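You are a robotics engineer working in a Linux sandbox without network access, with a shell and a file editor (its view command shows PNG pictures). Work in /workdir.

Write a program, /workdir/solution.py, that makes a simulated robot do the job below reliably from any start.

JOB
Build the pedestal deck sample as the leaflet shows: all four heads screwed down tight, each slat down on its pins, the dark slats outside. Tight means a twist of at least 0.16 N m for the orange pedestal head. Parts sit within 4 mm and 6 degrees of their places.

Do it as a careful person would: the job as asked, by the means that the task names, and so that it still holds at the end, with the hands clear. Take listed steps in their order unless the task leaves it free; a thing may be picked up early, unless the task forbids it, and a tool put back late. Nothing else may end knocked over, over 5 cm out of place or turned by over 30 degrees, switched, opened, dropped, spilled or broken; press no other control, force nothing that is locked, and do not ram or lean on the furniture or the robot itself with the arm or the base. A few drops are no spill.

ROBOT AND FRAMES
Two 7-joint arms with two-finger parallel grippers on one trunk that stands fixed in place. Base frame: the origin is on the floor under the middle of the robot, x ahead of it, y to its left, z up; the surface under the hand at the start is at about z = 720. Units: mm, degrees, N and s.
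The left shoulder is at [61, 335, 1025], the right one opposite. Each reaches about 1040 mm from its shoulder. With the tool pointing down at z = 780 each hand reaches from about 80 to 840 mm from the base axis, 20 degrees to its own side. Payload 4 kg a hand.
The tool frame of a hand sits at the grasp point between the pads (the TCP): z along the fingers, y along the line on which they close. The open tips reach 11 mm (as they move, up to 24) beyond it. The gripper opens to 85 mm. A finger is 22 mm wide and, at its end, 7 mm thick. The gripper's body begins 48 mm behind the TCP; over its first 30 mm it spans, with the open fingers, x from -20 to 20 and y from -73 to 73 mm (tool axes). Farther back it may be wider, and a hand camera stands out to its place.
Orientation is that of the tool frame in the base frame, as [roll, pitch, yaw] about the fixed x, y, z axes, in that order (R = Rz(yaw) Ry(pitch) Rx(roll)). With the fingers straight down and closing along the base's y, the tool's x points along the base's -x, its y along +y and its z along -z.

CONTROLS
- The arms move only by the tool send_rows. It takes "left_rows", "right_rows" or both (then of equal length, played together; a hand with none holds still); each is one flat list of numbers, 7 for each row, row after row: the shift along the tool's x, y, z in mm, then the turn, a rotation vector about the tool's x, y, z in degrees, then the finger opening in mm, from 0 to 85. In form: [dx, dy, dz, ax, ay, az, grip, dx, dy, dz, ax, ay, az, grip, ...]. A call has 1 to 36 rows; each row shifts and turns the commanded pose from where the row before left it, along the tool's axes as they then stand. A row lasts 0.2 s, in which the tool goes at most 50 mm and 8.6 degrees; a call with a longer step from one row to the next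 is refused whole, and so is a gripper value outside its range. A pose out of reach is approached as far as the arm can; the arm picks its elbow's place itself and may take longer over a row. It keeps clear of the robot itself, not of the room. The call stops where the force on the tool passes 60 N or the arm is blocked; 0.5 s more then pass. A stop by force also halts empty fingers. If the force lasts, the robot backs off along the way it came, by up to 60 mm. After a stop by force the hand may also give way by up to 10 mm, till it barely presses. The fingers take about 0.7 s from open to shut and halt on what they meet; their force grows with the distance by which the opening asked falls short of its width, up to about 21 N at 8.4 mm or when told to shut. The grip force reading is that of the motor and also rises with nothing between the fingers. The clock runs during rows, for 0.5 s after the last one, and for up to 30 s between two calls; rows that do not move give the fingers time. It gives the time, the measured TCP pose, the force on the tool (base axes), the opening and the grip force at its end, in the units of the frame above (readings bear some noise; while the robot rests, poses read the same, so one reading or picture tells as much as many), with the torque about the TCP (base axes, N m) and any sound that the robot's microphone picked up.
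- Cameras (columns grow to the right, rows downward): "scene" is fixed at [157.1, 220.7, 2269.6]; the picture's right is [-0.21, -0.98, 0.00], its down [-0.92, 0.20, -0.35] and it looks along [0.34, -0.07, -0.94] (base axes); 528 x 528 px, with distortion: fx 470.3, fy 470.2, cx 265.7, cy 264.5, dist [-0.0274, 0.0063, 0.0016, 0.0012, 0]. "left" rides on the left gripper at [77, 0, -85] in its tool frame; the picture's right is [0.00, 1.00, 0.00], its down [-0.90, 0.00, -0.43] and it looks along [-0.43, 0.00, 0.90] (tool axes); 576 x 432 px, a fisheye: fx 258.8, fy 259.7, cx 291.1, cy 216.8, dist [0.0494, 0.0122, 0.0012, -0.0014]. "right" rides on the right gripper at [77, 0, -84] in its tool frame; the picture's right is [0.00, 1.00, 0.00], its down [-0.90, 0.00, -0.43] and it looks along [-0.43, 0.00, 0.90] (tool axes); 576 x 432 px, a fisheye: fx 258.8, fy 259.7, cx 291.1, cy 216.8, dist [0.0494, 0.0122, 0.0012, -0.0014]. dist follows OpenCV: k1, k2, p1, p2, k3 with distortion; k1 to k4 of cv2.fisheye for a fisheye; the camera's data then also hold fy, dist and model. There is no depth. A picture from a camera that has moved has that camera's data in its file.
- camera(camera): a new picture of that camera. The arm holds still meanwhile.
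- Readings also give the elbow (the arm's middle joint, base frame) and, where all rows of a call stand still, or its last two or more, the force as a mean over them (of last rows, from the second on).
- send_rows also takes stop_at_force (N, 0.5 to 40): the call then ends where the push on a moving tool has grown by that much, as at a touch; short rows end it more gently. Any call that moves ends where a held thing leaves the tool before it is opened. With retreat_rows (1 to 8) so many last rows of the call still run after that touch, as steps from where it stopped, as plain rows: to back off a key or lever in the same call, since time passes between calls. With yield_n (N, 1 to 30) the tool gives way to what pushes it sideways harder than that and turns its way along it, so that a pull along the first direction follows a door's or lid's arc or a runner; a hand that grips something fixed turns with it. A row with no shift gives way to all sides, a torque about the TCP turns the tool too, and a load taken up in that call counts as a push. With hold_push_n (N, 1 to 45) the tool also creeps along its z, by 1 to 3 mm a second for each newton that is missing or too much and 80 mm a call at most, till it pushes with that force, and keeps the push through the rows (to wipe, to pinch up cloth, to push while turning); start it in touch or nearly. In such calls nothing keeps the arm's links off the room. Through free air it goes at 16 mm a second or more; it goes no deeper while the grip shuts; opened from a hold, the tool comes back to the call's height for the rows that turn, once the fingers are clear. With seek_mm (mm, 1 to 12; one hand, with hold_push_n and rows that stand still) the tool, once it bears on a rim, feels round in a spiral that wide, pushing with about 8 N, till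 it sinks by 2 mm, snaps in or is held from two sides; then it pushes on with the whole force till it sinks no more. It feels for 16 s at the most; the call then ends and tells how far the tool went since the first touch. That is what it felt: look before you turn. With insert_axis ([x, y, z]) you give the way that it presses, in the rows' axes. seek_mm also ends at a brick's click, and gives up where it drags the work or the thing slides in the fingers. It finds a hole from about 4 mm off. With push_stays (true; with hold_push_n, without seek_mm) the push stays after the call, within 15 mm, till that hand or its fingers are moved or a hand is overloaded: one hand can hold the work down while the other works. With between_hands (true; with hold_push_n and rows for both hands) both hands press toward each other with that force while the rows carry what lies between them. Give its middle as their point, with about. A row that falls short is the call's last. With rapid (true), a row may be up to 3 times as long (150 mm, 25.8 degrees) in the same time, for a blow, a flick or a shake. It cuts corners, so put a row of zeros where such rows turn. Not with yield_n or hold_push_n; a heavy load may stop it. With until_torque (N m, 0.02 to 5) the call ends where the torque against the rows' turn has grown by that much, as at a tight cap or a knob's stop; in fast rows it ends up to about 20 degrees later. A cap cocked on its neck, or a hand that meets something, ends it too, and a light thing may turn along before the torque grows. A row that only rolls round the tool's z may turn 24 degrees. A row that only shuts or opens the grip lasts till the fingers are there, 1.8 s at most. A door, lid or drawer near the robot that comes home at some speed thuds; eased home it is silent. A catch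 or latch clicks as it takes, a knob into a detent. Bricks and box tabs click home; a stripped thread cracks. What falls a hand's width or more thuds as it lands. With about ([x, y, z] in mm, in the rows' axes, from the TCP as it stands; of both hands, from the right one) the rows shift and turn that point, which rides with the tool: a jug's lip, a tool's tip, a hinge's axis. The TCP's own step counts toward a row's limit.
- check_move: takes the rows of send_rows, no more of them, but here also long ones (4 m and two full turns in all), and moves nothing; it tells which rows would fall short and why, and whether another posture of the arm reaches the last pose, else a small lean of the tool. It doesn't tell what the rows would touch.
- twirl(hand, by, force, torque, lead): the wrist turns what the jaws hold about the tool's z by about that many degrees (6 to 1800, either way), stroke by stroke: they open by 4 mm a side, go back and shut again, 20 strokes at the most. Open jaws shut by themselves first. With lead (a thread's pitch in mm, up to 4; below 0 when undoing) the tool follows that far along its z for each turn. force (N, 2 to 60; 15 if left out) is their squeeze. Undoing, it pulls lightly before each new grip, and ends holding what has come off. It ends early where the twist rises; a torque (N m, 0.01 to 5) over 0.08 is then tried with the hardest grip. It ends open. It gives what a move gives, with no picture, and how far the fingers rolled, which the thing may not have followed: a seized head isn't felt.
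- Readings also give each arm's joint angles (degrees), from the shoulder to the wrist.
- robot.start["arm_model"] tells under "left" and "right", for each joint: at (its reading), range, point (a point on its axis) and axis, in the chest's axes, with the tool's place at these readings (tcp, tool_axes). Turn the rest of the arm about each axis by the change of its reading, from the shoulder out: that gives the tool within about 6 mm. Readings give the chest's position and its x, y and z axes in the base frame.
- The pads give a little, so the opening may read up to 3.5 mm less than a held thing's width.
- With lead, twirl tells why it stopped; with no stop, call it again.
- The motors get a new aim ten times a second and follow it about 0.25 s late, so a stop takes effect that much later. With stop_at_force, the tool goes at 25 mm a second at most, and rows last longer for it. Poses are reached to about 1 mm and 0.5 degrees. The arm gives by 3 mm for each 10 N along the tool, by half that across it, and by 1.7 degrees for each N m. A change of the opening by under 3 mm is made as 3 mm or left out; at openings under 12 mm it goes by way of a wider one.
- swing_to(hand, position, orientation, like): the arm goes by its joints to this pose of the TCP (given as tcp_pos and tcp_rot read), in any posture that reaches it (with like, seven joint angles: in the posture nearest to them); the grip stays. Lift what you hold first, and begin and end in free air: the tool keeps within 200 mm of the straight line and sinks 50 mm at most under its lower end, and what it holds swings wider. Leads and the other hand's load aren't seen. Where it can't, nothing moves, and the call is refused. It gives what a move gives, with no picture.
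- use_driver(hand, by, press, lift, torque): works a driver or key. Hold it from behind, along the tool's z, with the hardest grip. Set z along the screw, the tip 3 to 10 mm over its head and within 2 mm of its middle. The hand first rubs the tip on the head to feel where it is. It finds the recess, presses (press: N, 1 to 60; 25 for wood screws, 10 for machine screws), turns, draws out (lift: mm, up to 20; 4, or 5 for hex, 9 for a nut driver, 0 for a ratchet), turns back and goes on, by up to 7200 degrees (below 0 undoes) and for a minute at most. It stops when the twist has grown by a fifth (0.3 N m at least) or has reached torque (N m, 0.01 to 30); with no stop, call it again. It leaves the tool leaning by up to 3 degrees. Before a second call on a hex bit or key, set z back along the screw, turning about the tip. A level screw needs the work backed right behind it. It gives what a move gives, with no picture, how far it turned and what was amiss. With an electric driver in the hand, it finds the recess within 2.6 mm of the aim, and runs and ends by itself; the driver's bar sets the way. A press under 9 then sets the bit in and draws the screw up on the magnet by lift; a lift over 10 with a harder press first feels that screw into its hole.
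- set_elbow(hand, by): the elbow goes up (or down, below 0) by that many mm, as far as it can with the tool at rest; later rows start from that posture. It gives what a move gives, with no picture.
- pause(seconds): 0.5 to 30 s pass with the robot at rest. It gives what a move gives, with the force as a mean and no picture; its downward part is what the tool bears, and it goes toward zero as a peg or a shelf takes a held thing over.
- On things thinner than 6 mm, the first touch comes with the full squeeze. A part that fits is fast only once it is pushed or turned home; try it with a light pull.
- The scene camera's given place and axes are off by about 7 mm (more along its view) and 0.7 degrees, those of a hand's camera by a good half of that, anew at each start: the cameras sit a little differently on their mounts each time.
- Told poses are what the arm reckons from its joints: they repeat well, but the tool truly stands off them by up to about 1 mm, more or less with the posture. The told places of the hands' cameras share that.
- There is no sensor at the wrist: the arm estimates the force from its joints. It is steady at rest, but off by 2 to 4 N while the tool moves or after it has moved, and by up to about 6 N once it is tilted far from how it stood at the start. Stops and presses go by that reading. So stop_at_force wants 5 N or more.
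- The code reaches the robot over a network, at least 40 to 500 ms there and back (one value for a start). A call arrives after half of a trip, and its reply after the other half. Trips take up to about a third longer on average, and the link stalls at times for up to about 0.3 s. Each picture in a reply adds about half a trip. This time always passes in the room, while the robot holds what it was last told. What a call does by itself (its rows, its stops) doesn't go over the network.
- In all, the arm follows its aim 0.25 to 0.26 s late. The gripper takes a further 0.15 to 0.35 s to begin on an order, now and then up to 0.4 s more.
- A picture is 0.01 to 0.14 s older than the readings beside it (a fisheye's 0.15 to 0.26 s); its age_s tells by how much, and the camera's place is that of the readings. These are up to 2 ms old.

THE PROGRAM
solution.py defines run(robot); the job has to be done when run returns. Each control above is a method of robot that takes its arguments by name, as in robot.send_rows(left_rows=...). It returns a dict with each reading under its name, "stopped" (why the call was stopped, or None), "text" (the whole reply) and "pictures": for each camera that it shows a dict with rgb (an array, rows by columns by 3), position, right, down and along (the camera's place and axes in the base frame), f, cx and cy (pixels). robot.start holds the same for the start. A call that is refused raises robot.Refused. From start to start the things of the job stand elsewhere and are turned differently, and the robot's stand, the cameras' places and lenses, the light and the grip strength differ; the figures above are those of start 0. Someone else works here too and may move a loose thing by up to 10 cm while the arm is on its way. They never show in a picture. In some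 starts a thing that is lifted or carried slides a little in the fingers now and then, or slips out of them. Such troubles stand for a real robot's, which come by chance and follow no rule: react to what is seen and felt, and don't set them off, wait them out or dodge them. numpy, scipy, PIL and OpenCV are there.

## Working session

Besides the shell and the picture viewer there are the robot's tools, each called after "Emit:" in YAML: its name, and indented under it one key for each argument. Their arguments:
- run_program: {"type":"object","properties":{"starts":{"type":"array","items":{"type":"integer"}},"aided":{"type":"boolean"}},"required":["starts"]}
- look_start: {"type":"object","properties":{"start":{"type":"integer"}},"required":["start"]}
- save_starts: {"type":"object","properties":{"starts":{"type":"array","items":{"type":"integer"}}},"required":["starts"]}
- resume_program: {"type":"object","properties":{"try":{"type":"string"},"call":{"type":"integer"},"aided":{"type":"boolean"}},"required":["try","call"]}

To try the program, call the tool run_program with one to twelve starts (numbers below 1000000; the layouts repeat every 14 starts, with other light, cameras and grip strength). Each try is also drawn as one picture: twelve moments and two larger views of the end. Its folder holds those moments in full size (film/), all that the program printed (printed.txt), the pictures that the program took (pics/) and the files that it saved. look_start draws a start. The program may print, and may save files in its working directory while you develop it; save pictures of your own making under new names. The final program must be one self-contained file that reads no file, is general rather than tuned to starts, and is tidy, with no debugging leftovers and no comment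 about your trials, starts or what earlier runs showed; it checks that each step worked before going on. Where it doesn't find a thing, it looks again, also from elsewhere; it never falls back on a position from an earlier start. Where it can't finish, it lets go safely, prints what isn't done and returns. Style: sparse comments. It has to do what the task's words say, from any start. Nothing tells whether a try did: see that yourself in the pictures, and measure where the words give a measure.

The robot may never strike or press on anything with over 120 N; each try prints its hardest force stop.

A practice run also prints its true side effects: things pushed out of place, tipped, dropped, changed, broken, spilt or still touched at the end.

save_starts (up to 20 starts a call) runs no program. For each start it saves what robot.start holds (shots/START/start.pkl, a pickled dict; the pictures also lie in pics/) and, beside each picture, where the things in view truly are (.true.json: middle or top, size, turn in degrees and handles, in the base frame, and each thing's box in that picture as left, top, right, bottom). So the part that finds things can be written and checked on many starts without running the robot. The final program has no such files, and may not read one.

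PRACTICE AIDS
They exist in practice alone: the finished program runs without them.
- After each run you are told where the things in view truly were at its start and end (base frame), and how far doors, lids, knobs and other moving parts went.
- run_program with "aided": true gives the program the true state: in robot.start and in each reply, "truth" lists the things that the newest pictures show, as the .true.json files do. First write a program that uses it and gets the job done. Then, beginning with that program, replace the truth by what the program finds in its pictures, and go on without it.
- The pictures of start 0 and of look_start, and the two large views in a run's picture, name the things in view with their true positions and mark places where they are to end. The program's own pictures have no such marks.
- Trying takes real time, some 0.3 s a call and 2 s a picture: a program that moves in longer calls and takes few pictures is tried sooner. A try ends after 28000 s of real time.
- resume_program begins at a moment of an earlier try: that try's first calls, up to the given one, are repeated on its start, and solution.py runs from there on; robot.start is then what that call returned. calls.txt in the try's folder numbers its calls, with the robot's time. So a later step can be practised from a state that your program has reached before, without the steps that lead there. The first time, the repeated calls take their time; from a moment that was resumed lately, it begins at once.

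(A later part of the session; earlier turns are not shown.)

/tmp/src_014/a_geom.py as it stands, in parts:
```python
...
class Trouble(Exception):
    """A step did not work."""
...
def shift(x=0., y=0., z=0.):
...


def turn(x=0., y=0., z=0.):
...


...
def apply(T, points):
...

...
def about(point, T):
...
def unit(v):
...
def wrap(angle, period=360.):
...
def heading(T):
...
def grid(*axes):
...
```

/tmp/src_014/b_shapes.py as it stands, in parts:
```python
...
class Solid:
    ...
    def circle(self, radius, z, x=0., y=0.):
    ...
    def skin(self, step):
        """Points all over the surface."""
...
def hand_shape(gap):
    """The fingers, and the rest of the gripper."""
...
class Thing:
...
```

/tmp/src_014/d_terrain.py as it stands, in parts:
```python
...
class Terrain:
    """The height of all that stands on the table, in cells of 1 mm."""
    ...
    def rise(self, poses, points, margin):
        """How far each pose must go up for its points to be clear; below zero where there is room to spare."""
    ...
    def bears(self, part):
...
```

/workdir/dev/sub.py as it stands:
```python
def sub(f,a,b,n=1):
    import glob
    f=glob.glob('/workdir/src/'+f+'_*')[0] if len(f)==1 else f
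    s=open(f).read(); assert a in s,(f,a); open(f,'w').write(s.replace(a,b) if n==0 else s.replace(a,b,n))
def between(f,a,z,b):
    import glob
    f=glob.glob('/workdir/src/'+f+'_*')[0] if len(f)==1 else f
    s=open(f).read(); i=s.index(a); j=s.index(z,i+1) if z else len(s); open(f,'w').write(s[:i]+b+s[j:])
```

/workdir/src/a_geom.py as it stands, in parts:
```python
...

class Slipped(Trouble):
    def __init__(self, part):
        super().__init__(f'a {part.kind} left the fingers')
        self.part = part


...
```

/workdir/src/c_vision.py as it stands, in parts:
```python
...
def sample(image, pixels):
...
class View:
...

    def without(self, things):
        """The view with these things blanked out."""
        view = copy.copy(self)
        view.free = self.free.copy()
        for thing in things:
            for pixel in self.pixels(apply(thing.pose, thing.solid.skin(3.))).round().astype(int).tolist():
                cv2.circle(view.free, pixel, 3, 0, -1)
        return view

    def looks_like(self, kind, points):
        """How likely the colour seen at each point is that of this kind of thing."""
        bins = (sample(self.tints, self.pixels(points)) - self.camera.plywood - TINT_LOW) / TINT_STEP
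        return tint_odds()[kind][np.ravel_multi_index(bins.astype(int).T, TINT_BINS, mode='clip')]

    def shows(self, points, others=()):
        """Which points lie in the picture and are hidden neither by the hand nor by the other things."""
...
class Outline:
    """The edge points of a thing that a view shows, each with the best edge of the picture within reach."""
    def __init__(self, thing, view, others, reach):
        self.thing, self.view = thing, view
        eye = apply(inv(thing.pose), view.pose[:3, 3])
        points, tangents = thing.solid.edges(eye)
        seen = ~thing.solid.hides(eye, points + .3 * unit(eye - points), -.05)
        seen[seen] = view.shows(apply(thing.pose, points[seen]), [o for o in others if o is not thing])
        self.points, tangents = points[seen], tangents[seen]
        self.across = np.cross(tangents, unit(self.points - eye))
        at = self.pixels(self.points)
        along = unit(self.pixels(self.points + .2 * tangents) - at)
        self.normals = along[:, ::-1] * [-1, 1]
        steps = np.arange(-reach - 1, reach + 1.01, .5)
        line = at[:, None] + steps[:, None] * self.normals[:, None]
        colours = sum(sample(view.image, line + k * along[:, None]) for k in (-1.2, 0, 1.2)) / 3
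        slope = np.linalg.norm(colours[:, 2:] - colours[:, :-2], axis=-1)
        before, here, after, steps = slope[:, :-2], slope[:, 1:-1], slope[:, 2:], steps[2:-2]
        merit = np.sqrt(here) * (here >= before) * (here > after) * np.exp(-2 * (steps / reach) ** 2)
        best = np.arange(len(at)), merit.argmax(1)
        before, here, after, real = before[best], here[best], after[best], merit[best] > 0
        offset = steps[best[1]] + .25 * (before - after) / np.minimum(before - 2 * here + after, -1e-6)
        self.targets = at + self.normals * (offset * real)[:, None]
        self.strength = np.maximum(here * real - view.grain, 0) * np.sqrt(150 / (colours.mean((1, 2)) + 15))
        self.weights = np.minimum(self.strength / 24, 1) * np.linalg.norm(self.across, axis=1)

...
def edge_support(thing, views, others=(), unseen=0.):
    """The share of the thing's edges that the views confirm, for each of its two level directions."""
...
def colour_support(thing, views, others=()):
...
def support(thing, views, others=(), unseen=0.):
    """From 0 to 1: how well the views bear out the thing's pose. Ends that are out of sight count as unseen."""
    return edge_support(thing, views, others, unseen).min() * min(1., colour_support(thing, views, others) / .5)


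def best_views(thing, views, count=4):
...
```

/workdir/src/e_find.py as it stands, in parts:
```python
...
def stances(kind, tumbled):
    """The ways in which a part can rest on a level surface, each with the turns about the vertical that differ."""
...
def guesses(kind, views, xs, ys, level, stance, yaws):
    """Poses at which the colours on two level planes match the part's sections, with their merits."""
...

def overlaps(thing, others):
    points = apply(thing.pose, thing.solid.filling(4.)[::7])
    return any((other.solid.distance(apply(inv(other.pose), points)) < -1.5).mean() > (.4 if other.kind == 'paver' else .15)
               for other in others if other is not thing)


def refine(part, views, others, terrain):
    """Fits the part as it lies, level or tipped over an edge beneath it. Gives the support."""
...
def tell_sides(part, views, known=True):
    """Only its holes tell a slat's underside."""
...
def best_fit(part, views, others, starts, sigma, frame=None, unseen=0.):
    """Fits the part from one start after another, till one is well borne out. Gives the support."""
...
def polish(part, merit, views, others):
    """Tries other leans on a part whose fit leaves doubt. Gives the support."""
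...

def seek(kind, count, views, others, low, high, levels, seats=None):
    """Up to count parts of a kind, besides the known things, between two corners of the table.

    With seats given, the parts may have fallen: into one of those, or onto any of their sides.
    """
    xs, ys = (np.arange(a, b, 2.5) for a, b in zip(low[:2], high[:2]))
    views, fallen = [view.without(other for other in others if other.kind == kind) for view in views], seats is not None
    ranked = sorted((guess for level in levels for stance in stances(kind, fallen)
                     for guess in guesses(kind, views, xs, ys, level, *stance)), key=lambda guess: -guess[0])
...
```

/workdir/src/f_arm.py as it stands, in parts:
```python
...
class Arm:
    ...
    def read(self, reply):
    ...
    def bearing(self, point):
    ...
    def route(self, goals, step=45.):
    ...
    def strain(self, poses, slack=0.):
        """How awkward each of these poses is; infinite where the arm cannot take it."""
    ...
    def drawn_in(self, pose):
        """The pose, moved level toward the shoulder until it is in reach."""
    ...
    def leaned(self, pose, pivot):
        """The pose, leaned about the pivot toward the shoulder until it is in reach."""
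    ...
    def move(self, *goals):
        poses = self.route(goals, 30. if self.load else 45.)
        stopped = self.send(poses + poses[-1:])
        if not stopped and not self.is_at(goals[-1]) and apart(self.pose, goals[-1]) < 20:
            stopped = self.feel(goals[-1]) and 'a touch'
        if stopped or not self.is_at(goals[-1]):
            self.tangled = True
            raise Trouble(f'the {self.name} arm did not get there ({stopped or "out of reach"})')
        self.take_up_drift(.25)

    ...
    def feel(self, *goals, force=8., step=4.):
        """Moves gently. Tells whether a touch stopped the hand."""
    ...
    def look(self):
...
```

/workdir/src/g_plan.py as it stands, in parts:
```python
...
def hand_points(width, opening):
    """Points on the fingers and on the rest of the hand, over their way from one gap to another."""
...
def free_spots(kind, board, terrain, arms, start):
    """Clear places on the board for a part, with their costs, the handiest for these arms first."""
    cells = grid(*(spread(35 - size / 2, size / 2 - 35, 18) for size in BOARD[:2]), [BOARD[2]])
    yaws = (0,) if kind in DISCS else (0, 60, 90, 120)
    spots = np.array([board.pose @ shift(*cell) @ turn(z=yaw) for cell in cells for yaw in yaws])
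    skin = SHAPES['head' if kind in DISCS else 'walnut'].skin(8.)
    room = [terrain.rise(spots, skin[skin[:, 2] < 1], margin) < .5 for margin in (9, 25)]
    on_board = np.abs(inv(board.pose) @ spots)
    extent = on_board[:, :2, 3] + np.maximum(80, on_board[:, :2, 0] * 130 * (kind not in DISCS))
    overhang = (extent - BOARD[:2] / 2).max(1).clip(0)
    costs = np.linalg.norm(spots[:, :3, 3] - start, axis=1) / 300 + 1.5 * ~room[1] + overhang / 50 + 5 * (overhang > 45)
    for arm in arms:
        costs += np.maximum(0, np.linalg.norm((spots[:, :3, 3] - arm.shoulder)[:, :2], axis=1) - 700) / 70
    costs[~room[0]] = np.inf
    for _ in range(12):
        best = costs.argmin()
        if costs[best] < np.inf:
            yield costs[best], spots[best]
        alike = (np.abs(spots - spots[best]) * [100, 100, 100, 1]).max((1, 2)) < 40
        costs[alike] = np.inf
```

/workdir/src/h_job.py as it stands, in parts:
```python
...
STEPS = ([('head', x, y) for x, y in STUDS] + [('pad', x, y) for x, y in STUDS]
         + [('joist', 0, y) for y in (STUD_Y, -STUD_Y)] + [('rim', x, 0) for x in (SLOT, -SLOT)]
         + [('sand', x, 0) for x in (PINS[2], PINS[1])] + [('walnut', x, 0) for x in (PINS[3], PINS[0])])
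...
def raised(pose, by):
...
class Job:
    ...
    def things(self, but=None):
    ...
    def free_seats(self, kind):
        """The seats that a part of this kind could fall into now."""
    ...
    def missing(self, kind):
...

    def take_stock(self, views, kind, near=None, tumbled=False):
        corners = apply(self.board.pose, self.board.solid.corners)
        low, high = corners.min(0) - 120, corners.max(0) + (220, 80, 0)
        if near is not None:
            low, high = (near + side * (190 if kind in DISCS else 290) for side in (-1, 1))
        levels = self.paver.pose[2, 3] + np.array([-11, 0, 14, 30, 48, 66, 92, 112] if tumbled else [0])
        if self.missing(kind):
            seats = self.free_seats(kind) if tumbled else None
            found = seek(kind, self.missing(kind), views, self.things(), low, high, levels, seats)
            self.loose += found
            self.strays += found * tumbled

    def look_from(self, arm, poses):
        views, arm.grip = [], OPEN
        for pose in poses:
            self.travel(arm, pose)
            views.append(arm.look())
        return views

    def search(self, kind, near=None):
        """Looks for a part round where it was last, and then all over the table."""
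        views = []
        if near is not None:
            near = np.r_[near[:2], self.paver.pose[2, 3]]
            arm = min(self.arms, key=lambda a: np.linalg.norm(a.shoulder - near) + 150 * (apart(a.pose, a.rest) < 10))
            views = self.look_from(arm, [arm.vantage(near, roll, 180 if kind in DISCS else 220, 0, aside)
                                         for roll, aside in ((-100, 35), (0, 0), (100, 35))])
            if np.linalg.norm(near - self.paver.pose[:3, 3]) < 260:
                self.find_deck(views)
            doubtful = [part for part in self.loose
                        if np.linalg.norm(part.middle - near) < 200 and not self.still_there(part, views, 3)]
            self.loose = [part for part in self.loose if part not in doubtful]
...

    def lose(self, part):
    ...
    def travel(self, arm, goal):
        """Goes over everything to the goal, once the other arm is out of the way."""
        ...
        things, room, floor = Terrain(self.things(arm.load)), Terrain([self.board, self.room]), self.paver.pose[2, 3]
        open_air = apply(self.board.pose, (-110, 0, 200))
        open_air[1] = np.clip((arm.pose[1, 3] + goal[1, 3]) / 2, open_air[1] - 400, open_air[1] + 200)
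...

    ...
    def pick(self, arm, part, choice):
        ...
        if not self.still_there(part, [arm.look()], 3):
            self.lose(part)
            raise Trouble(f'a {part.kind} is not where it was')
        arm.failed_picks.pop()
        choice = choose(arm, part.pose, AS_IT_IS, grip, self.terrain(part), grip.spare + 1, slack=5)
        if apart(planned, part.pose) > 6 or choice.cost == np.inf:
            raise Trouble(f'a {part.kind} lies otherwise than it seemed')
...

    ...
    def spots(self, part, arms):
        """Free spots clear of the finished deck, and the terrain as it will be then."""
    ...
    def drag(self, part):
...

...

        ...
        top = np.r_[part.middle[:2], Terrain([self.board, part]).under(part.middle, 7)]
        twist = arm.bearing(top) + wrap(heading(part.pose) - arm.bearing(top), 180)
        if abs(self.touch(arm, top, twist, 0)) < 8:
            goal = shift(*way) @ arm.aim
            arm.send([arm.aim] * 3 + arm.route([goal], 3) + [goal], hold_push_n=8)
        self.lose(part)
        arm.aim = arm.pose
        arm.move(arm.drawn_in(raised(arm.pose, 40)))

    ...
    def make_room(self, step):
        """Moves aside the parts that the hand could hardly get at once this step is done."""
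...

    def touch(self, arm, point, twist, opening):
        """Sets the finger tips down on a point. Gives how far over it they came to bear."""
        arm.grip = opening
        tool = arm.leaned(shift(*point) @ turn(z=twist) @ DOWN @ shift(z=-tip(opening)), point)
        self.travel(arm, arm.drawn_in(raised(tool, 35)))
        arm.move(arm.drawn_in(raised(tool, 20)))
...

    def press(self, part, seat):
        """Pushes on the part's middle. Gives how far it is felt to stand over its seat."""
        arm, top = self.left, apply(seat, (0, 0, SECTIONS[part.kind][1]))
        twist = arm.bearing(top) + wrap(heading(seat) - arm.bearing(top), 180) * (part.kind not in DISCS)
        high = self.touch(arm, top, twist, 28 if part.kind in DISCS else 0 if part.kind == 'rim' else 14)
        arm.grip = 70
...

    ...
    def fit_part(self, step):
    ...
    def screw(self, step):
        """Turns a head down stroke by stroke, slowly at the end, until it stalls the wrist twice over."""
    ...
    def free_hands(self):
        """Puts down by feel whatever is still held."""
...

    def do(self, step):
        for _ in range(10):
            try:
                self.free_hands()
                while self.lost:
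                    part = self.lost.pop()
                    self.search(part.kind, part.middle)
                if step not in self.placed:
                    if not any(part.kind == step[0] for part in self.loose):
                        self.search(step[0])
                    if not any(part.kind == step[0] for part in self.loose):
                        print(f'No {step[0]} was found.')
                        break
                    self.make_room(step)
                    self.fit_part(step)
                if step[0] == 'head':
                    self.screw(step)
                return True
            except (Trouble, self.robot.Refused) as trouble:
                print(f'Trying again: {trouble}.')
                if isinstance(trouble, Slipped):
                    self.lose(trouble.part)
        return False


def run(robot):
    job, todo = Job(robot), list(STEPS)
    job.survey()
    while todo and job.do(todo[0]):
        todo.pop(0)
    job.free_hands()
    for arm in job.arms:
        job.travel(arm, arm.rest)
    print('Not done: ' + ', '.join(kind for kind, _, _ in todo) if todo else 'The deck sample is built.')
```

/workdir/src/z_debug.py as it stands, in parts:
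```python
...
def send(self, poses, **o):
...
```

View /tmp/m.png

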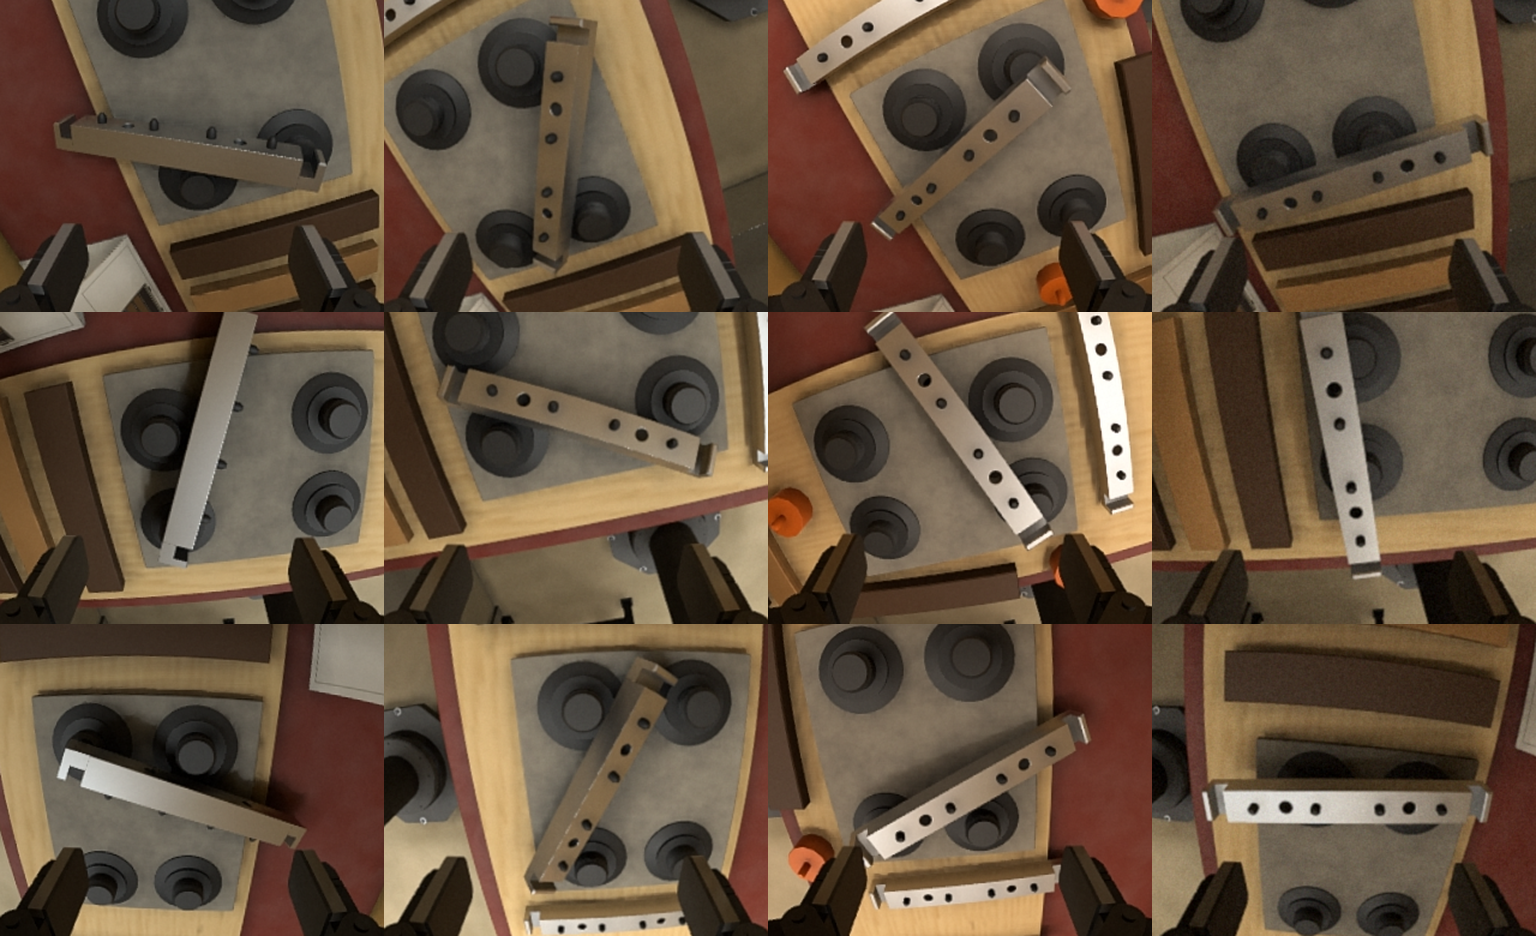

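```bash
cd /workdir; python3 - <<'E'
exec(open('dev/sub.py').read())
sub('e','def overlaps(','''def straight_edges(view, others, xs, ys, z):
    """The long edges that no known thing accounts for, as pairs of points on the level plane at z."""
    for thing in others:
        outline = Outline(thing, view, others, 2)
        view = view.without(apply(thing.pose, np.vstack([outline.points + k * outline.tangents for k in (-2, 0, 2)])), 2)
    pixels = view.pixels(grid(xs, ys, [z])).reshape(len(xs), len(ys), 2)
    edges = cv2.Canny(np.sqrt(sample(view.image, pixels).clip(0, 255) * 255).astype(np.uint8), 15, 35, L2gradient=True)
    lines = cv2.HoughLinesP(edges * sample(view.free, pixels), 1, np.pi / 720, 70, minLineLength=110, maxLineGap=14)
    lines = [np.array([[xs[b], ys[a], z], [xs[d], ys[c], z]]) for a, b, c, d in np.reshape(lines, (-1, 4))] if np.any(lines) else []
    return sorted(lines, key=lambda line: -np.linalg.norm(line[1] - line[0]))[:25]


def edges_in_space(views, others, low, high):
    """Each long edge that two views share, as a frame whose x runs along it."""
    xs, ys = (np.arange(a, b) for a, b in zip(low[:2], high[:2]))
    seen, frames = [(view.pose[:3, 3], straight_edges(view, others, xs, ys, low[2] + 50)) for view in views], []
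    for (eye, lines), (other_eye, other_lines) in itertools.combinations(seen, 2):
        for line, other in itertools.product(lines, other_lines):
            normal, other_normal = unit(np.cross(*line - eye)), unit(np.cross(*other - other_eye))
            ends = np.vstack([a + rays * ((b - a) @ n / (rays @ n + 1e-9))[:, None] for a, b, rays, n in
                              ((eye, other_eye, line - eye, other_normal), (other_eye, eye, other - other_eye, normal))])
            along = unit(np.cross(normal, other_normal))
            first, last = ends[np.argsort(ends @ along)[[0, -1]]]
            frame = shift(*(first + last) / 2)
            frame[:3, :3] = np.c_[along, side := unit(np.cross(UP, along)), np.cross(along, side)]
            if (abs(normal @ other_normal) < .99 and (ends > low).all() and (ends < high).all()
                    and 130 < np.linalg.norm(last - first) < 300
                    and all(np.abs(apply(inv(known), ends)[:, 1:]).max() > 3 for known in frames)):
                frames.append(frame)
    return frames


def guesses_by_edges(kind, views, others, low, high):
    """Poses of a fallen bar that has one of its long edges on an edge in space."""
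    def ranked(poses, direction):
        parts = [part for pose in poses if not overlaps(part := Thing(kind, pose), others)]
        return sorted(parts, key=lambda part: -edge_support(part, views, others)[direction:].prod())

    width, height = SECTIONS[kind]
    corners = grid([0], (-width / 2, width / 2), (0, height))
    poses = [frame @ turn(x=roll) @ shift(*-corner) for frame in edges_in_space(views, others, low, high)[:16]
             for corner in corners for roll in range(0, 360, 20)
             if apply(turn(x=roll), unit(corner - height / 2 * UP))[2] > -.2 and (corner[2] or kind not in SLATS) and corner[1] > 0]
    for part in ranked(poses, 1)[:5]:
        sides = [about(height / 2 * UP, turn(x=roll)) for roll in range(0, 360, dict(joist=90, rim=180).get(kind, 360))]
        for best in ranked([part.pose @ shift(x) @ side for x in range(-48, 49, 4) for side in sides], 0)[:1]:
            yield best.pose


def overlaps(''')
between('c','    def without(','    def looks_like(','''    def without(self, points, radius):
        """The view with the pixels round these points blanked out."""
        view = copy.copy(self)
        view.free = self.free.copy()
        for pixel in self.pixels(points).round().astype(int).tolist():
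            cv2.circle(view.free, pixel, radius, 0, -1)
        return view

''')
sub('c','''        self.points, tangents = points[seen], tangents[seen]
        self.across = np.cross(tangents, unit(self.points - eye))''','''        self.points, self.tangents = points[seen], tangents[seen]
        self.across = np.cross(self.tangents, unit(self.points - eye))''')
sub('c','.2 * tangents) - at','.2 * self.tangents) - at')
sub('c','''    return edge_support(thing, views, others, unseen).min() * min(1., colour_support(thing, views, others) / .5)
''','''    mirrors = thing.kind == 'joist'
    return edge_support(thing, views, others, unseen).min() * (mirrors or min(1., colour_support(thing, views, others) / .5))
''')
between('e','def seek(',None,'''def ranked_guesses(kind, views, low, high, levels, fallen):
    xs, ys = (np.arange(a, b, 2.5) for a, b in zip(low[:2], high[:2]))
    found = [guess for level in levels for way in stances(kind, fallen) for guess in guesses(kind, views, xs, ys, level, *way)]
    return [Thing(kind, pose) for _, pose in sorted(found, key=lambda guess: -guess[0])]


def pick_out(tried, count, least):
    found = []
    for merit, part in sorted(tried, key=lambda result: -result[0]):
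        if merit > least and len(found) < count and not overlaps(part, found):
            found.append(part)
    return found


def seek(kind, count, views, others, low, high):
    """Up to count upright parts of a kind, besides the known things, between two corners of the table."""
    terrain, tried = Terrain(others), []
    for part in ranked_guesses(kind, views, low, high, [terrain.table + BOARD[2]], False):
        sure = [other for merit, other in tried if merit > SURE]
        if len(sure) >= count or len(tried) >= count + 5:
            break
        if not overlaps(part, others + sure) and terrain.bears(part):
            tried.append((refine(part, views, others + sure, terrain), part))
    return pick_out(tried, count, SEEN)


def seek_fallen(kind, count, views, others, low, high, seats):
    """The same for parts that may have fallen: into one of the seats, onto other things, onto any side."""
    for twin in others:
        if twin.kind == kind:
            views = [view.without(apply(twin.pose, twin.solid.skin(3.)), 3) for view in views]
    terrain, tried = Terrain(others), []

    def fits():
        for seat in seats:
            part, starts = Thing(kind, seat), [seat @ shift(z=z) for z in (0, 5, 11)]
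            yield best_fit(part, best_views(part, views), others, starts, (2, 2, 3, 3, 3, 1)), part
        levels = terrain.table + np.array([0, 11, 25, 41, 59, 77, 103, 123])
        parts = ranked_guesses(kind, views, low, high, levels, True)
        for part in itertools.islice((p for p in parts if not overlaps(p, others) and terrain.bears(p)), count + 14):
            yield refine(part, views, others, terrain), part
        for pose in guesses_by_edges(kind, views, others, low, high) if kind not in DISCS else ():
            part = Thing(kind, pose)
            yield best_fit(part, best_views(part, views), others, [pose], (4, 4, 4, 8, 2, 2)), part
        for merit, part in sorted(tried, key=lambda result: -result[0])[:count + 2]:
            if .15 < merit < SURE:
                part = copy.copy(part)
                yield polish(part, merit, views, others), part

    for merit, part in fits():
        if (part.middle > low).all() and (part.middle < high).all():
            tell_sides(part, views, known=False)
            tried.append((merit, part))
        if len(pick_out(tried, count, .85)) == count:
            break
    return pick_out(tried, count, .5)


''')
between('h','    def take_stock(','    def look_from(','''    def take_stock(self, views, kind, near=None, fallen=False):
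        low, high = apply(self.board.pose, [(-215, -640, -6), (370, 640, 190)])
        if near is not None:
            span = 190 if kind in DISCS else 290
            low, high = np.clip(near - span, low, high - span), np.clip(near + span, low + span, high)
        if self.missing(kind) and fallen:
            found = seek_fallen(kind, self.missing(kind), views, self.things(), low, high, self.free_seats(kind))
            self.loose += found
            self.strays += found
        elif self.missing(kind):
            self.loose += seek(kind, self.missing(kind), views, self.things(), low, high)

''')
E
export OMP_NUM_THREADS=1 OPENBLAS_NUM_THREADS=1; ls runs/016*/cases.pkl | wc -l;  timeout 560 python3 dev/sb.py '016_start*' 2>&1 | sed -E 's/array//g; s/ +/ /g; s/\.0//g'
```

```text
2
start62 37 joist true [([740, 219, 773], 85)] found [(([ 0.8, -1.1, -1. , 67.5, 86.6, 85. ]), 0.82)] 22s
start63 37 joist true [([642, 190, 771], 29)] found [(([-0.2, -0.5, -0.6, 0.4, 28.4, 29. ]), 0.82)] 20s
start63 74 rim true [([673, 394, 759], 88)] found [(([ 0.7, -0.2, 0.6, -0.3, 86.2, 88. ]), 0.8)] 27s
start63 74 joist true [] found [] 29s
start63 111 rim true [([657, -53, 754], 0)] found [(([ 0. , -0.8, -0.2, 0.4, 0.1, 0. ]), 0.79)] 28s
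start63 111 joist true [] found [(([639., -42., 705.]), 0.68)] 25s
start63 137 head true [([594, -97, 757], 0)] found [(([-0. , -0.6, -0.4, 0. , 0. , 0. ]), 0.89)] 3s
start63 137 joist true [] found [(([783., 176., 734.]), 0.53)] 29s
start63 166 head true [([616, 21, 767], 97)] found [(([-0.5, 0.8, -0.8, 0. , 97.3, 97. ]), 0.91)] 4s
start63 166 joist true [([642, 190, 771], 30)] found [(([ -5.1, 3.2, -9.7, 0.3, 149.9, 30. ]), 0.74)] 30s
```

```bash
cd /workdir; for s in 56 57; do grep -h -B4 "rim cannot be set down" runs/016_start$s/dbg.txt | grep -v " done\|^--" | sed -E 's/ +/ /g; s/moved.*;//' | cut -c1-130; done; grep -h -B6 -m1 "no place to set" runs/016_start{59,60,61}/dbg.txt | grep "still\|grasp" | sed -E 's/ +/ /g; s/moved.*;//' | cut -c1-130
```

```text
#106 t252 grasp left True gap 12.0 of 12 tilt 45
#107 t253 r 2 to [ 598. -101.6 852.8] err [ 0.1 -0.1 0.1] 0.2 gap 63.2 F [-1.5, 0.2, -1.9] j [-38 86 43 12] t 0.03
#108 t256 r 14 to [ 299.9 -370. 1014.7] err [-0.7 -0.1 0.6] 0.0 gap 63.2 F [1.6, 1.1, 0.0] j [-29 118 68 16] t -0.08
#108 t256 !! set_down a rim cannot be set down
#174 t446 grasp left True gap 12.0 of 12 tilt 46
#175 t447 r 2 to [ 597.4 -101.4 852.7] err [ 0.1 -0.4 -0.4] 0.1 gap 63.2 F [-0.9, 0.1, 0.3] j [-55 85 42 -6] t -0.08
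#176 t451 r 14 to [ 299.9 -370. 1014.7] err [ 0.6 -0.6 -0.5] 0.3 gap 63.2 F [1.5, 1.6, 2.1] j [-56 118 69 26] t 0.0
#176 t451 !! set_down a rim cannot be set down
#219 t584 grasp left True gap 12.0 of 12 tilt 46
#220 t585 r 2 to [ 647.2 -101.4 851.8] err [-1.2 1.1 0. ] 0.2 gap 63.2 F [0.3, 2.0, 1.3] j [-56 74 48 -9] t 0.03
#221 t591 r 15 to [ 299.9 -369.9 1014.7] err [-0.1 -0.4 -0.5] 0.1 gap 63.7 F [0.5, 0.7, 0.6] j [-58 118 70 29] t 0.1
#221 t591 !! set_down a rim cannot be set down
```

```bash
cd /workdir; python3 - <<'E'
exec(open('dev/sub.py').read())
sub('h','''        low, high = apply(self.board.pose, [(-215, -640, -6), (370, 640, 190)])
        if near is not None:
            span = 190 if kind in DISCS else 290
            low, high = np.clip(near - span, low, high - span), np.clip(near + span, low + span, high)
''','''        table = apply(self.board.pose, grid((-215, 370), (-640, 630), (-2, 190)))
        low, high = table.min(0), table.max(0)
        if near is not None:
            span = 190 if kind in DISCS else 290
            low, high = (np.clip(np.clip(near, low, high) + side, low, high) for side in (-span, span))
''')
sub('e','''            tried.append((merit, part))
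        if len(pick_out''','''            points = apply(part.pose, part.solid.skin(8.))
            tried.append((merit * min(1, 2 * max(view.shows(points, others).mean() for view in views)), part))
        if len(pick_out''')
between('h','    def look_from(','    def search(','''    def look_from(self, arm, poses):
        views, arm.grip = [], OPEN
        room, points = Terrain([self.board, self.room]), np.vstack(hand_points(85, 85))
        for pose in poses:
            inward = unit((self.board.pose[:3, 3] - pose[:3, 3]) * [1, 1, 0])
            options = np.array([arm.drawn_in(shift(*inward * by) @ pose) for by in range(0, 400, 15)])
            self.travel(arm, options[(room.rise(options, points, 20) < 0).argmax()])
            views.append(arm.look())
        return views

''')
sub('h','''        open_air = apply(''','''        if room.rise(goal[None], points, 0)[0] > 0:
            raise Trouble(f'there is no room for the {arm.name} hand')
        open_air = apply(''')
between('h','    def touch(','    def press(','''    def touch(self, arm, part, point, twists, opening):
        """Sets the finger tips down on a point of the part. Gives how far over it they came to bear."""
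        tools = np.array([arm.leaned(shift(*point) @ turn(z=twist) @ DOWN @ shift(z=-tip(opening)), point)
                          for twist in twists])
        clear = self.terrain(part).rise(tools, hand_points(opening, opening)[1], 6) < -3
        costs = np.where(clear, arm.strain(tools, 5), np.inf)
        if costs.min() == np.inf:
            raise Trouble(f'a {part.kind} is out of reach')
        tool, arm.grip = tools[costs.argmin()], opening
        self.travel(arm, arm.drawn_in(raised(tool, 40)))
        if not arm.feel(arm.drawn_in(raised(tool, 20)), step=5):
            arm.feel(raised(tool, -12), force=9, step=2)
        return apply(arm.pose, hand_shape(opening)[0].corners)[:, 2].min() - point[2]

''')
sub('h','''        twist = arm.bearing(top) + wrap(heading(seat) - arm.bearing(top), 180) * (part.kind not in DISCS)
        high = self.touch(arm, top, twist, 28 if''','''        yaws = [arm.bearing(top)] if part.kind in DISCS else [heading(seat), heading(seat) + 180]
        high = self.touch(arm, part, top, yaws, 28 if''')
sub('h','def touch(self, arm, part, point, twists, opening):','def touch(self, arm, part, point, yaws, opening):')
sub('h','''turn(z=twist) @ DOWN @ shift(z=-tip(opening)), point)
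                          for twist in twists])''','''turn(z=yaw) @ DOWN @ shift(z=-tip(opening)), point) for yaw in yaws])''')
sub('h','''        twist = arm.bearing(top) + wrap(heading(part.pose) - arm.bearing(top), 180)
        if abs(self.touch(arm, top, twist, 0)) < 8:
            goal = shift(*way) @ arm.aim
            arm.send([arm.aim] * 3 + arm.route([goal], 3) + [goal], hold_push_n=8)
        self.lose(part)
''','''        self.lose(part)
        if abs(self.touch(arm, part, top, heading(part.pose) + np.arange(0, 360, 90), 0)) < 8:
            goal = shift(*way) @ arm.aim
            arm.send([arm.aim] * 3 + arm.route([goal], 3) + [goal], hold_push_n=8)
''')
between('g','    room = [terrain.rise(spots','    for arm in arms:','''    rise, cramped, close = (terrain.rise(spots, skin[skin[:, 2] < 1], margin).clip(0) for margin in (2, 9, 25))
    spots[:, 2, 3] += rise
    on_board = np.abs(inv(board.pose) @ spots)
    extent = on_board[:, :2, 3] + np.maximum(80, on_board[:, :2, 0] * 130 * (kind not in DISCS))
    overhang = (extent - BOARD[:2] / 2).max(1).clip(0)
    costs = np.linalg.norm(spots[:, :3, 3] - start, axis=1) / 300 + overhang / 50 + 5 * (overhang > 45)
    costs += 1.5 * (close > .5) + 10 * (cramped > .5) + 15 * (rise > .5) + rise / 3
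''')
sub('g','''    costs[~room[0]] = np.inf
    for _ in range(12):
        best = costs.argmin()
        if costs[best] < np.inf:
            yield costs[best], spots[best]
''','''    for _ in range(16):
        best = costs.argmin()
        yield costs[best], spots[best]
''')
sub('g','"""Clear places on the board for a part, with their costs, the handiest for these arms first."""','"""Places on the board for a part, with their costs, the clearest and handiest for these arms first."""')
between('h','def run(robot):',None,'''def run(robot):
    job, todo = Job(robot), list(STEPS)
    if job.persist(job.survey, 3):
        while todo and job.persist(functools.partial(job.do, todo[0]), 16):
            todo.pop(0)
        job.persist(job.withdraw, 3)
    print('Not done: ' + ', '.join(kind for kind, _, _ in todo) if todo else 'The deck sample is built.')
''')
between('h','    def do(self, step):','def run(robot):','''    def do(self, step):
        kind = step[0]
        self.free_hands()
        while self.lost:
            part = self.lost.pop()
            self.search(part.kind, part.middle)
        if step not in self.placed:
            if not any(part.kind == kind for part in self.loose):
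                self.search(kind)
            if not any(part.kind == kind for part in self.loose):
                raise Hopeless(f'no {kind} was found')
            self.make_room(step)
            self.fit_part(step)
        if kind == 'head':
            self.screw(step)

    def withdraw(self):
        self.free_hands()
        for arm in self.arms:
            self.travel(arm, arm.rest)

    def persist(self, work, patience):
        """Tells whether the work went through before the patience ran out."""
        while patience > 0:
            try:
                work()
                return True
            except (Trouble, self.robot.Refused) as trouble:
                print(f'Trouble: {trouble}.')
                patience -= 6 if isinstance(trouble, Hopeless) else 1
                if isinstance(trouble, Slipped):
                    self.lose(trouble.part)
        return False


''')
sub('a','''class Slipped(''','''class Hopeless(Trouble):
    """A step did not work, and is unlikely to at another go."""


class Slipped(''')
sub('f',"raise Trouble(f'the {self.name} arm did not get there","raise (Hopeless if stopped else Trouble)(f'the {self.name} arm did not get there")
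E
sed -n '/def survey/,/def stations/p' src/h_job.py | head -14; ls runs/016*/cases.pkl | wc -l; ps aux | grep "rp.py" | grep -v grep | cut -c1-60; cat /tmp/rp16.txt | tail -5
```

```text
    def survey(self):
        views = [View(self.robot.start['pictures'][arm.name], arm.camera, arm.pose, arm.gap) for arm in self.arms]
        for y in (200, 450, -50, None):
            self.paver = find_paver(views, TABLE + BOARD[2])
            if self.paver:
                break
            if y is None:
                raise Trouble('the paver was not found')
            self.left.move(self.left.vantage((680, y, TABLE), -90, 260))
            views = [self.left.look()]
        views = {arm: [] for arm in self.arms}
        for arm in self.arms:
            for pose in self.stations(arm):
                arm.move(pose)
8
agent     5723 98.6 14.7 974776 603552 ?       Rl   16:33  1
```

```bash
cd /workdir; ls; ls src dev; wc -l src/*.py; ps aux | grep python | head
```

```text
dbg.txt
dev
pics
runs
shots
solution.py
src
start0
dev:
base0.py
build.sh
cal0.py
cal1.py
cal2.py
cal3.py
cal4.py
cal5.py
cam.py
col.py
col2.py
col3.py
col4.py
colacc.pkl
dims.py
ev.sh
h.py
lay.py
lg.sh
mock.py
mock2.py
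mont.py
mount2L.npy
old
ortho.py
rp.py
rs.py
sb.py
sub.py
t1.py
t2.py
t3.py
worlds.pkl
x_tumble.py

src:
a_geom.py
b_shapes.py
c_vision.py
d_terrain.py
e_find.py
f_arm.py
g_plan.py
h_job.py
z_debug.py
   99 src/a_geom.py
  200 src/b_shapes.py
  222 src/c_vision.py
   59 src/d_terrain.py
  271 src/e_find.py
  152 src/f_arm.py
  175 src/g_plan.py
  617 src/h_job.py
  114 src/z_debug.py
 1909 total
agent     5879  0.0  0.0   4320  2676 ?        S    16:50   0:00 grep python
```

```bash
cd /workdir; cat src/a_geom.py src/b_shapes.py
```

```text
"""Builds the pedestal deck sample. Lengths are in mm, angles in degrees, poses are 4 x 4 matrices."""
import collections
import copy
import functools
import itertools

import cv2
import numpy as np
from numpy.linalg import inv
from scipy.spatial import ConvexHull, cKDTree
from scipy.spatial.transform import Rotation

UP = np.array([0., 0., 1.])
DOWN = np.diag([1., -1., -1., 1.])


class Trouble(Exception):
    """A step did not work."""


class Hopeless(Trouble):
    """A step did not work, and is unlikely to at another go."""


class Slipped(Trouble):
    def __init__(self, part):
        super().__init__(f'a {part.kind} left the fingers')
        self.part = part


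# ---------------------------------------------------------------- poses

def shift(x=0., y=0., z=0.):
    T = np.eye(4)
    T[:3, 3] = x, y, z
    return T


def turn(x=0., y=0., z=0.):
    T = np.eye(4)
    T[:3, :3] = cv2.Rodrigues(np.radians([float(x), float(y), float(z)]))[0]
    return T


def nudge(v):
    return shift(*v[:3]) @ turn(*v[3:6])


def apply(T, points):
    return np.asarray(points, float) @ T[:3, :3].T + T[:3, 3]


def rotvec(T):
    return Rotation.from_matrix(T[:3, :3]).as_rotvec(degrees=True)


def about(point, T):
    return shift(*point) @ T @ shift(*-np.asarray(point, float))


def unit(v):
    return v / (np.linalg.norm(v, axis=-1, keepdims=True) + 1e-12)


def wrap(angle, period=360.):
    return (angle + period / 2) % period - period / 2


def swing(axis):
    """The level rotation vector that takes the vertical to this axis."""
    return unit(np.cross(UP, axis)) * np.degrees(np.arccos(np.clip(axis[2], -1, 1)))


def heading(T):
    return np.degrees(np.arctan2(T[1, 0], T[0, 0]))


def lean(T):
    return np.degrees(np.arccos(np.clip(T[2, 2], -1, 1)))


def apart(A, B):
    return np.linalg.norm(A[:3, 3] - B[:3, 3])


def spread(low, high, step):
    n = max(1, int(round((high - low) / step)))
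    return low + (np.arange(n) + .5) * (high - low) / n


def grid(*axes):
    return np.stack(np.meshgrid(*axes, indexing='ij'), -1).reshape(-1, len(axes)).astype(float)


def ring(radius, z, n, x=0., y=0.):
    a = (np.arange(n) + .5) * 2 * np.pi / n
    return np.c_[x + radius * np.cos(a), y + radius * np.sin(a), np.full(n, float(z))]


# ---------------------------------------------------------------- shapes

def faces(corners):
    return np.unique(ConvexHull(corners).equations.round(4), axis=0).astype(np.float32)


def pierced(planes, eye, rays, margin):
    rate = planes[:, :3] @ rays.T + np.float32(1e-9)
    t = (margin - planes[:, :3] @ eye - planes[:, 3]).astype(np.float32)[:, None] / rate
    return np.where(rate < 0, t, 0).max(0) < np.where(rate > 0, t, 1).min(0).clip(max=1)


class Solid:
    """Convex pieces, which hide and collide, and points on edges, which are matched in pictures."""

    def __init__(self):
        self.pieces, self.rounds = [], []
        self.points, self.tangents = np.zeros((0, 3)), np.zeros((0, 3))

    def piece(self, corners):
        self.pieces.append((np.array(corners, float), faces(corners)))
        self.corners = np.vstack([c for c, _ in self.pieces])
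        self.low, self.high = self.corners.min(0), self.corners.max(0)
        self.bounds = faces(grid(*zip(self.low, self.high)))
        return self

    def box(self, x, y, z):
        return self.piece(grid(x, y, z))

    def mark(self, points, tangents):
        self.points = np.vstack([self.points, points])
        self.tangents = np.vstack([self.tangents, np.broadcast_to(unit(tangents), points.shape)])
        return self

    def line(self, a, b, step):
        a, b = np.array(a, float), np.array(b, float)
        return self.mark(a + spread(0, 1, step / np.linalg.norm(b - a))[:, None] * (b - a), b - a)

    def circle(self, radius, z, x=0., y=0.):
        points = ring(radius, z, int(12 + 1.3 * radius), x, y)
        return self.mark(points, np.cross(UP, points - [x, y, z]))

    def profile(self, half, width):
        """Edges of a bar along x whose side view is the given half outline and its mirror image."""
        outline = half + [(-x, z) for x, z in half[::-1]]
        near, far = ([(x, y, z) for x, z in outline] for y in (-width / 2, width / 2))
        for i in range(len(outline)):
            for a, b in ((near[i - 1], near[i]), (far[i - 1], far[i]), (near[i], far[i])):
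                self.line(a, b, 6. if np.linalg.norm(np.subtract(a, b)) > 60 else 2.)
        return self

    def lathe(self, profile, x=0., y=0., sides=16):
        for (r0, z0), (r1, z1) in zip(profile, profile[1:]):
            self.rounds += [(x, y, r0 + s * (r1 - r0), z0 + s * (z1 - z0), (r0 - r1) / (z1 - z0))
                            for s in spread(0, 1, 2.5 / (z1 - z0))]
        return self.piece(np.vstack([ring(r, z, sides, x, y) for r, z in profile]))

    def edges(self, eye):
        """Edge points and their tangents, with the contours of round pieces as seen from eye."""
        if not self.rounds:
            return self.points, self.tangents
        x, y, r, z, slope = np.array(self.rounds * 2).T
        cos = (r - slope * (eye[2] - z)) / np.hypot(eye[0] - x, eye[1] - y)
        a = np.arctan2(eye[1] - y, eye[0] - x) + np.arccos(np.clip(cos, -1, 1)) * np.repeat([1, -1], len(self.rounds))
        points = np.c_[x + r * np.cos(a), y + r * np.sin(a), z]
        tangents = unit(np.c_[-slope * np.cos(a), -slope * np.sin(a), np.ones(len(a))])
        real = np.abs(cos) < 1
        return np.vstack([self.points, points[real]]), np.vstack([self.tangents, tangents[real]])

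    def hides(self, eye, points, margin):
        """Which of the lines from eye to the points pass through the solid."""
        rays = (points - eye).astype(np.float32)
        hidden = pierced(self.bounds, eye, rays, margin)
        if hidden.any():
            hidden[hidden] = np.any([pierced(planes, eye, rays[hidden], margin) for _, planes in self.pieces], axis=0)
        return hidden

    def distance(self, points):
        """A lower bound of each point's distance; below zero inside."""
        return np.min([(planes[:, :3] @ points.T + planes[:, 3:]).max(0) for _, planes in self.pieces], axis=0)

    @functools.lru_cache(None)
    def filling(self, step):
        points = grid(*(spread(a, b, step) for a, b in zip(self.low, self.high)))
        return points[self.distance(points) < -1]

    @functools.lru_cache(None)
    def skin(self, step):
        """Points all over the surface."""
        points = []
        for corners, _ in self.pieces:
            for triangle in corners[ConvexHull(corners).simplices]:
                n = int(np.linalg.norm(triangle - np.roll(triangle, 1, 0), axis=1).max() / step) + 1
                points += [np.array([i, j, n - i - j]) @ triangle / n for i in range(n + 1) for j in range(n + 1 - i)]
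        points = np.vstack([self.corners, points])
        return points[np.unique(np.round(points / step), axis=0, return_index=True)[1]]


# Each thing's origin is the middle of its underside; a bar's x runs along its length.
STUD_X, STUD_Y = 52., 85.
PINS = (-78., -26., 26., 78.)
SLOT = 114.
BOARD = np.array([309.5, 1136., 11.])


def slab(x, y, z):
    return Solid().box((-x / 2, x / 2), (-y / 2, y / 2), (0, z)).profile([(x / 2, 0), (x / 2, z)], y)


def paver_shape():
    s = slab(229.5, 269.5, 12)
    for x, y in grid((-STUD_X, STUD_X), (-STUD_Y, STUD_Y)):
        for profile in ([(42, 12), (42, 15), (27, 21)], [(27, 21), (27, 24)], [(18.3, 24), (18.3, 42), (15.5, 46)]):
            s.lathe(profile, x, y)
        s.circle(42, 12, x, y).circle(42, 15, x, y).circle(15.5, 46, x, y)
    return s


def head_shape():
    s = Solid().lathe([(26.3, 0), (26.3, 29.8)], sides=24).lathe([(4.9, 29.8), (4.9, 49), (3, 52)], sides=8)
    return s.circle(26.3, 0).circle(26.3, 29.8).circle(3, 52)


def pad_shape():
    s = Solid().lathe([(23.9, 0), (23.9, 7.6)], sides=24)
    return s.circle(23.9, 0).circle(23.9, 7.6).circle(5.6, 0).circle(5.6, 7.6)


def joist_shape():
    s, top = Solid().box((-127, 127), (-15, 15), (0, 13)), 27.6
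    for x in ((-127, -121), (-107, 107), (121, 127)):
        s.box(x, (-15, 15), (0, top))
    for x, z in grid((-STUD_X, STUD_X), (0, top)):
        s.circle(5.9, z, x)
    for x in PINS:
        s.lathe([(4, top), (4, 34), (1.5, 38)], x, sides=8).circle(4, top, x)
    return s.profile([(127, 0), (127, top), (121, top), (121, 13), (107, 13), (107, top)], 30)


def rim_shape():
    s = Solid().box((-129.5, 129.5), (-5.8, 5.8), (12.5, 46.8))
    for x in ((-129.5, -101), (-69, 69), (101, 129.5)):
        s.box(x, (-5.8, 5.8), (0, 46.8))
    return s.profile([(69, 0), (69, 12.5), (101, 12.5), (101, 0), (129.5, 0), (129.5, 46.8)], 11.6)


def surroundings():
    """Room kept free round the board: the next bench and what stands on it, the leaflet, the walls."""
    s = Solid().box((-400, 400), (-900, -640), (0, 142)).box((-330, 400), (-900, -695), (0, 335))
    s.piece([(x, y, z) for y in (165, 600) for x, z in ((172, 0), (172, 10), (322, 272), (400, 272), (400, 0))])
    return s.box((-400, 400), (648, 800), (0, 700)).box((375, 450), (-900, 800), (0, 700))


def tip(gap):
    """How far the finger tips reach beyond the TCP."""
    return float(np.interp(gap, (12, 30, 48, 54, 70, 85), (24.3, 23.3, 21., 19.9, 16.2, 11.2)))


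@functools.lru_cache(None)
def hand_shape(gap):
    """The fingers, and the rest of the gripper."""
    fingers, body, h, t = Solid(), Solid(), gap / 2, tip(gap)
    for side in (-1, 1):
        for solid, half, outline in (
                (fingers, 11, [(h, t), (h + 7.5, t), (h + 14, t - 22), (h + 14, t - 38), (h, t - 38)]),
                (body, 19.5, [(h + 1, t - 37), (h + 14, t - 37), (h + 14, t - 48), (20, -80), (5, -74)]),
                (body, 14, [(h + 8, t - 35), (h + 31, t - 40), (h + 33, t - 48), (68, -88), (40, -88)])):
            solid.piece([(x, side * y, z) for x in (-half, half) for y, z in outline])
    return fingers, body.piece(np.vstack([grid((-19, 19), (-20, 20), (-48,)), ring(40, -72, 8), ring(40, -100, 8)]))


def open_finger_edges():
    s, back, front, end = Solid().box((-1, 1), (-1, 1), (-60, -58)), -10.3, 9.1, 10.5
    for inner, outer in ((42.5, 50.7), (-42.5, -50.7)):
        s.line((back, inner, end - 32), (back, inner, end - 1), 1.5)
        s.line((back + 1, inner, end), (front - 1, inner, end), 1.5)
        s.line((front, inner * 1.02, end), (front, outer * .98, end), .4)
        s.line((front, outer, end - 1), (front, outer, end - 7), 1)
    return s


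class Thing:
    def __init__(self, kind, pose):
        self.kind, self.solid, self.pose = kind, SHAPES[kind], pose

    @property
    def middle(self):
        return apply(self.pose, self.solid.filling(4.).mean(0))


SHAPES = dict(board=slab(*BOARD), room=surroundings(), paver=paver_shape(), fingers=open_finger_edges(),
              head=head_shape(), pad=pad_shape(), joist=joist_shape(), rim=rim_shape(),
              sand=slab(259, 47, 19.5), walnut=slab(259.4, 47.6, 19.5),
              rack=slab(120, 36, 12), deck=slab(254, 260, 112))
COUNTS = dict(head=4, sand=2, walnut=2, rim=2, joist=2, pad=4)
DISCS, SLATS = ('head', 'pad'), ('sand', 'walnut')
# Width and height without the pins.
SECTIONS = dict(head=(53, 30), pad=(48, 8), joist=(30, 28), rim=(12, 47), sand=(48, 20), walnut=(48, 20))
```

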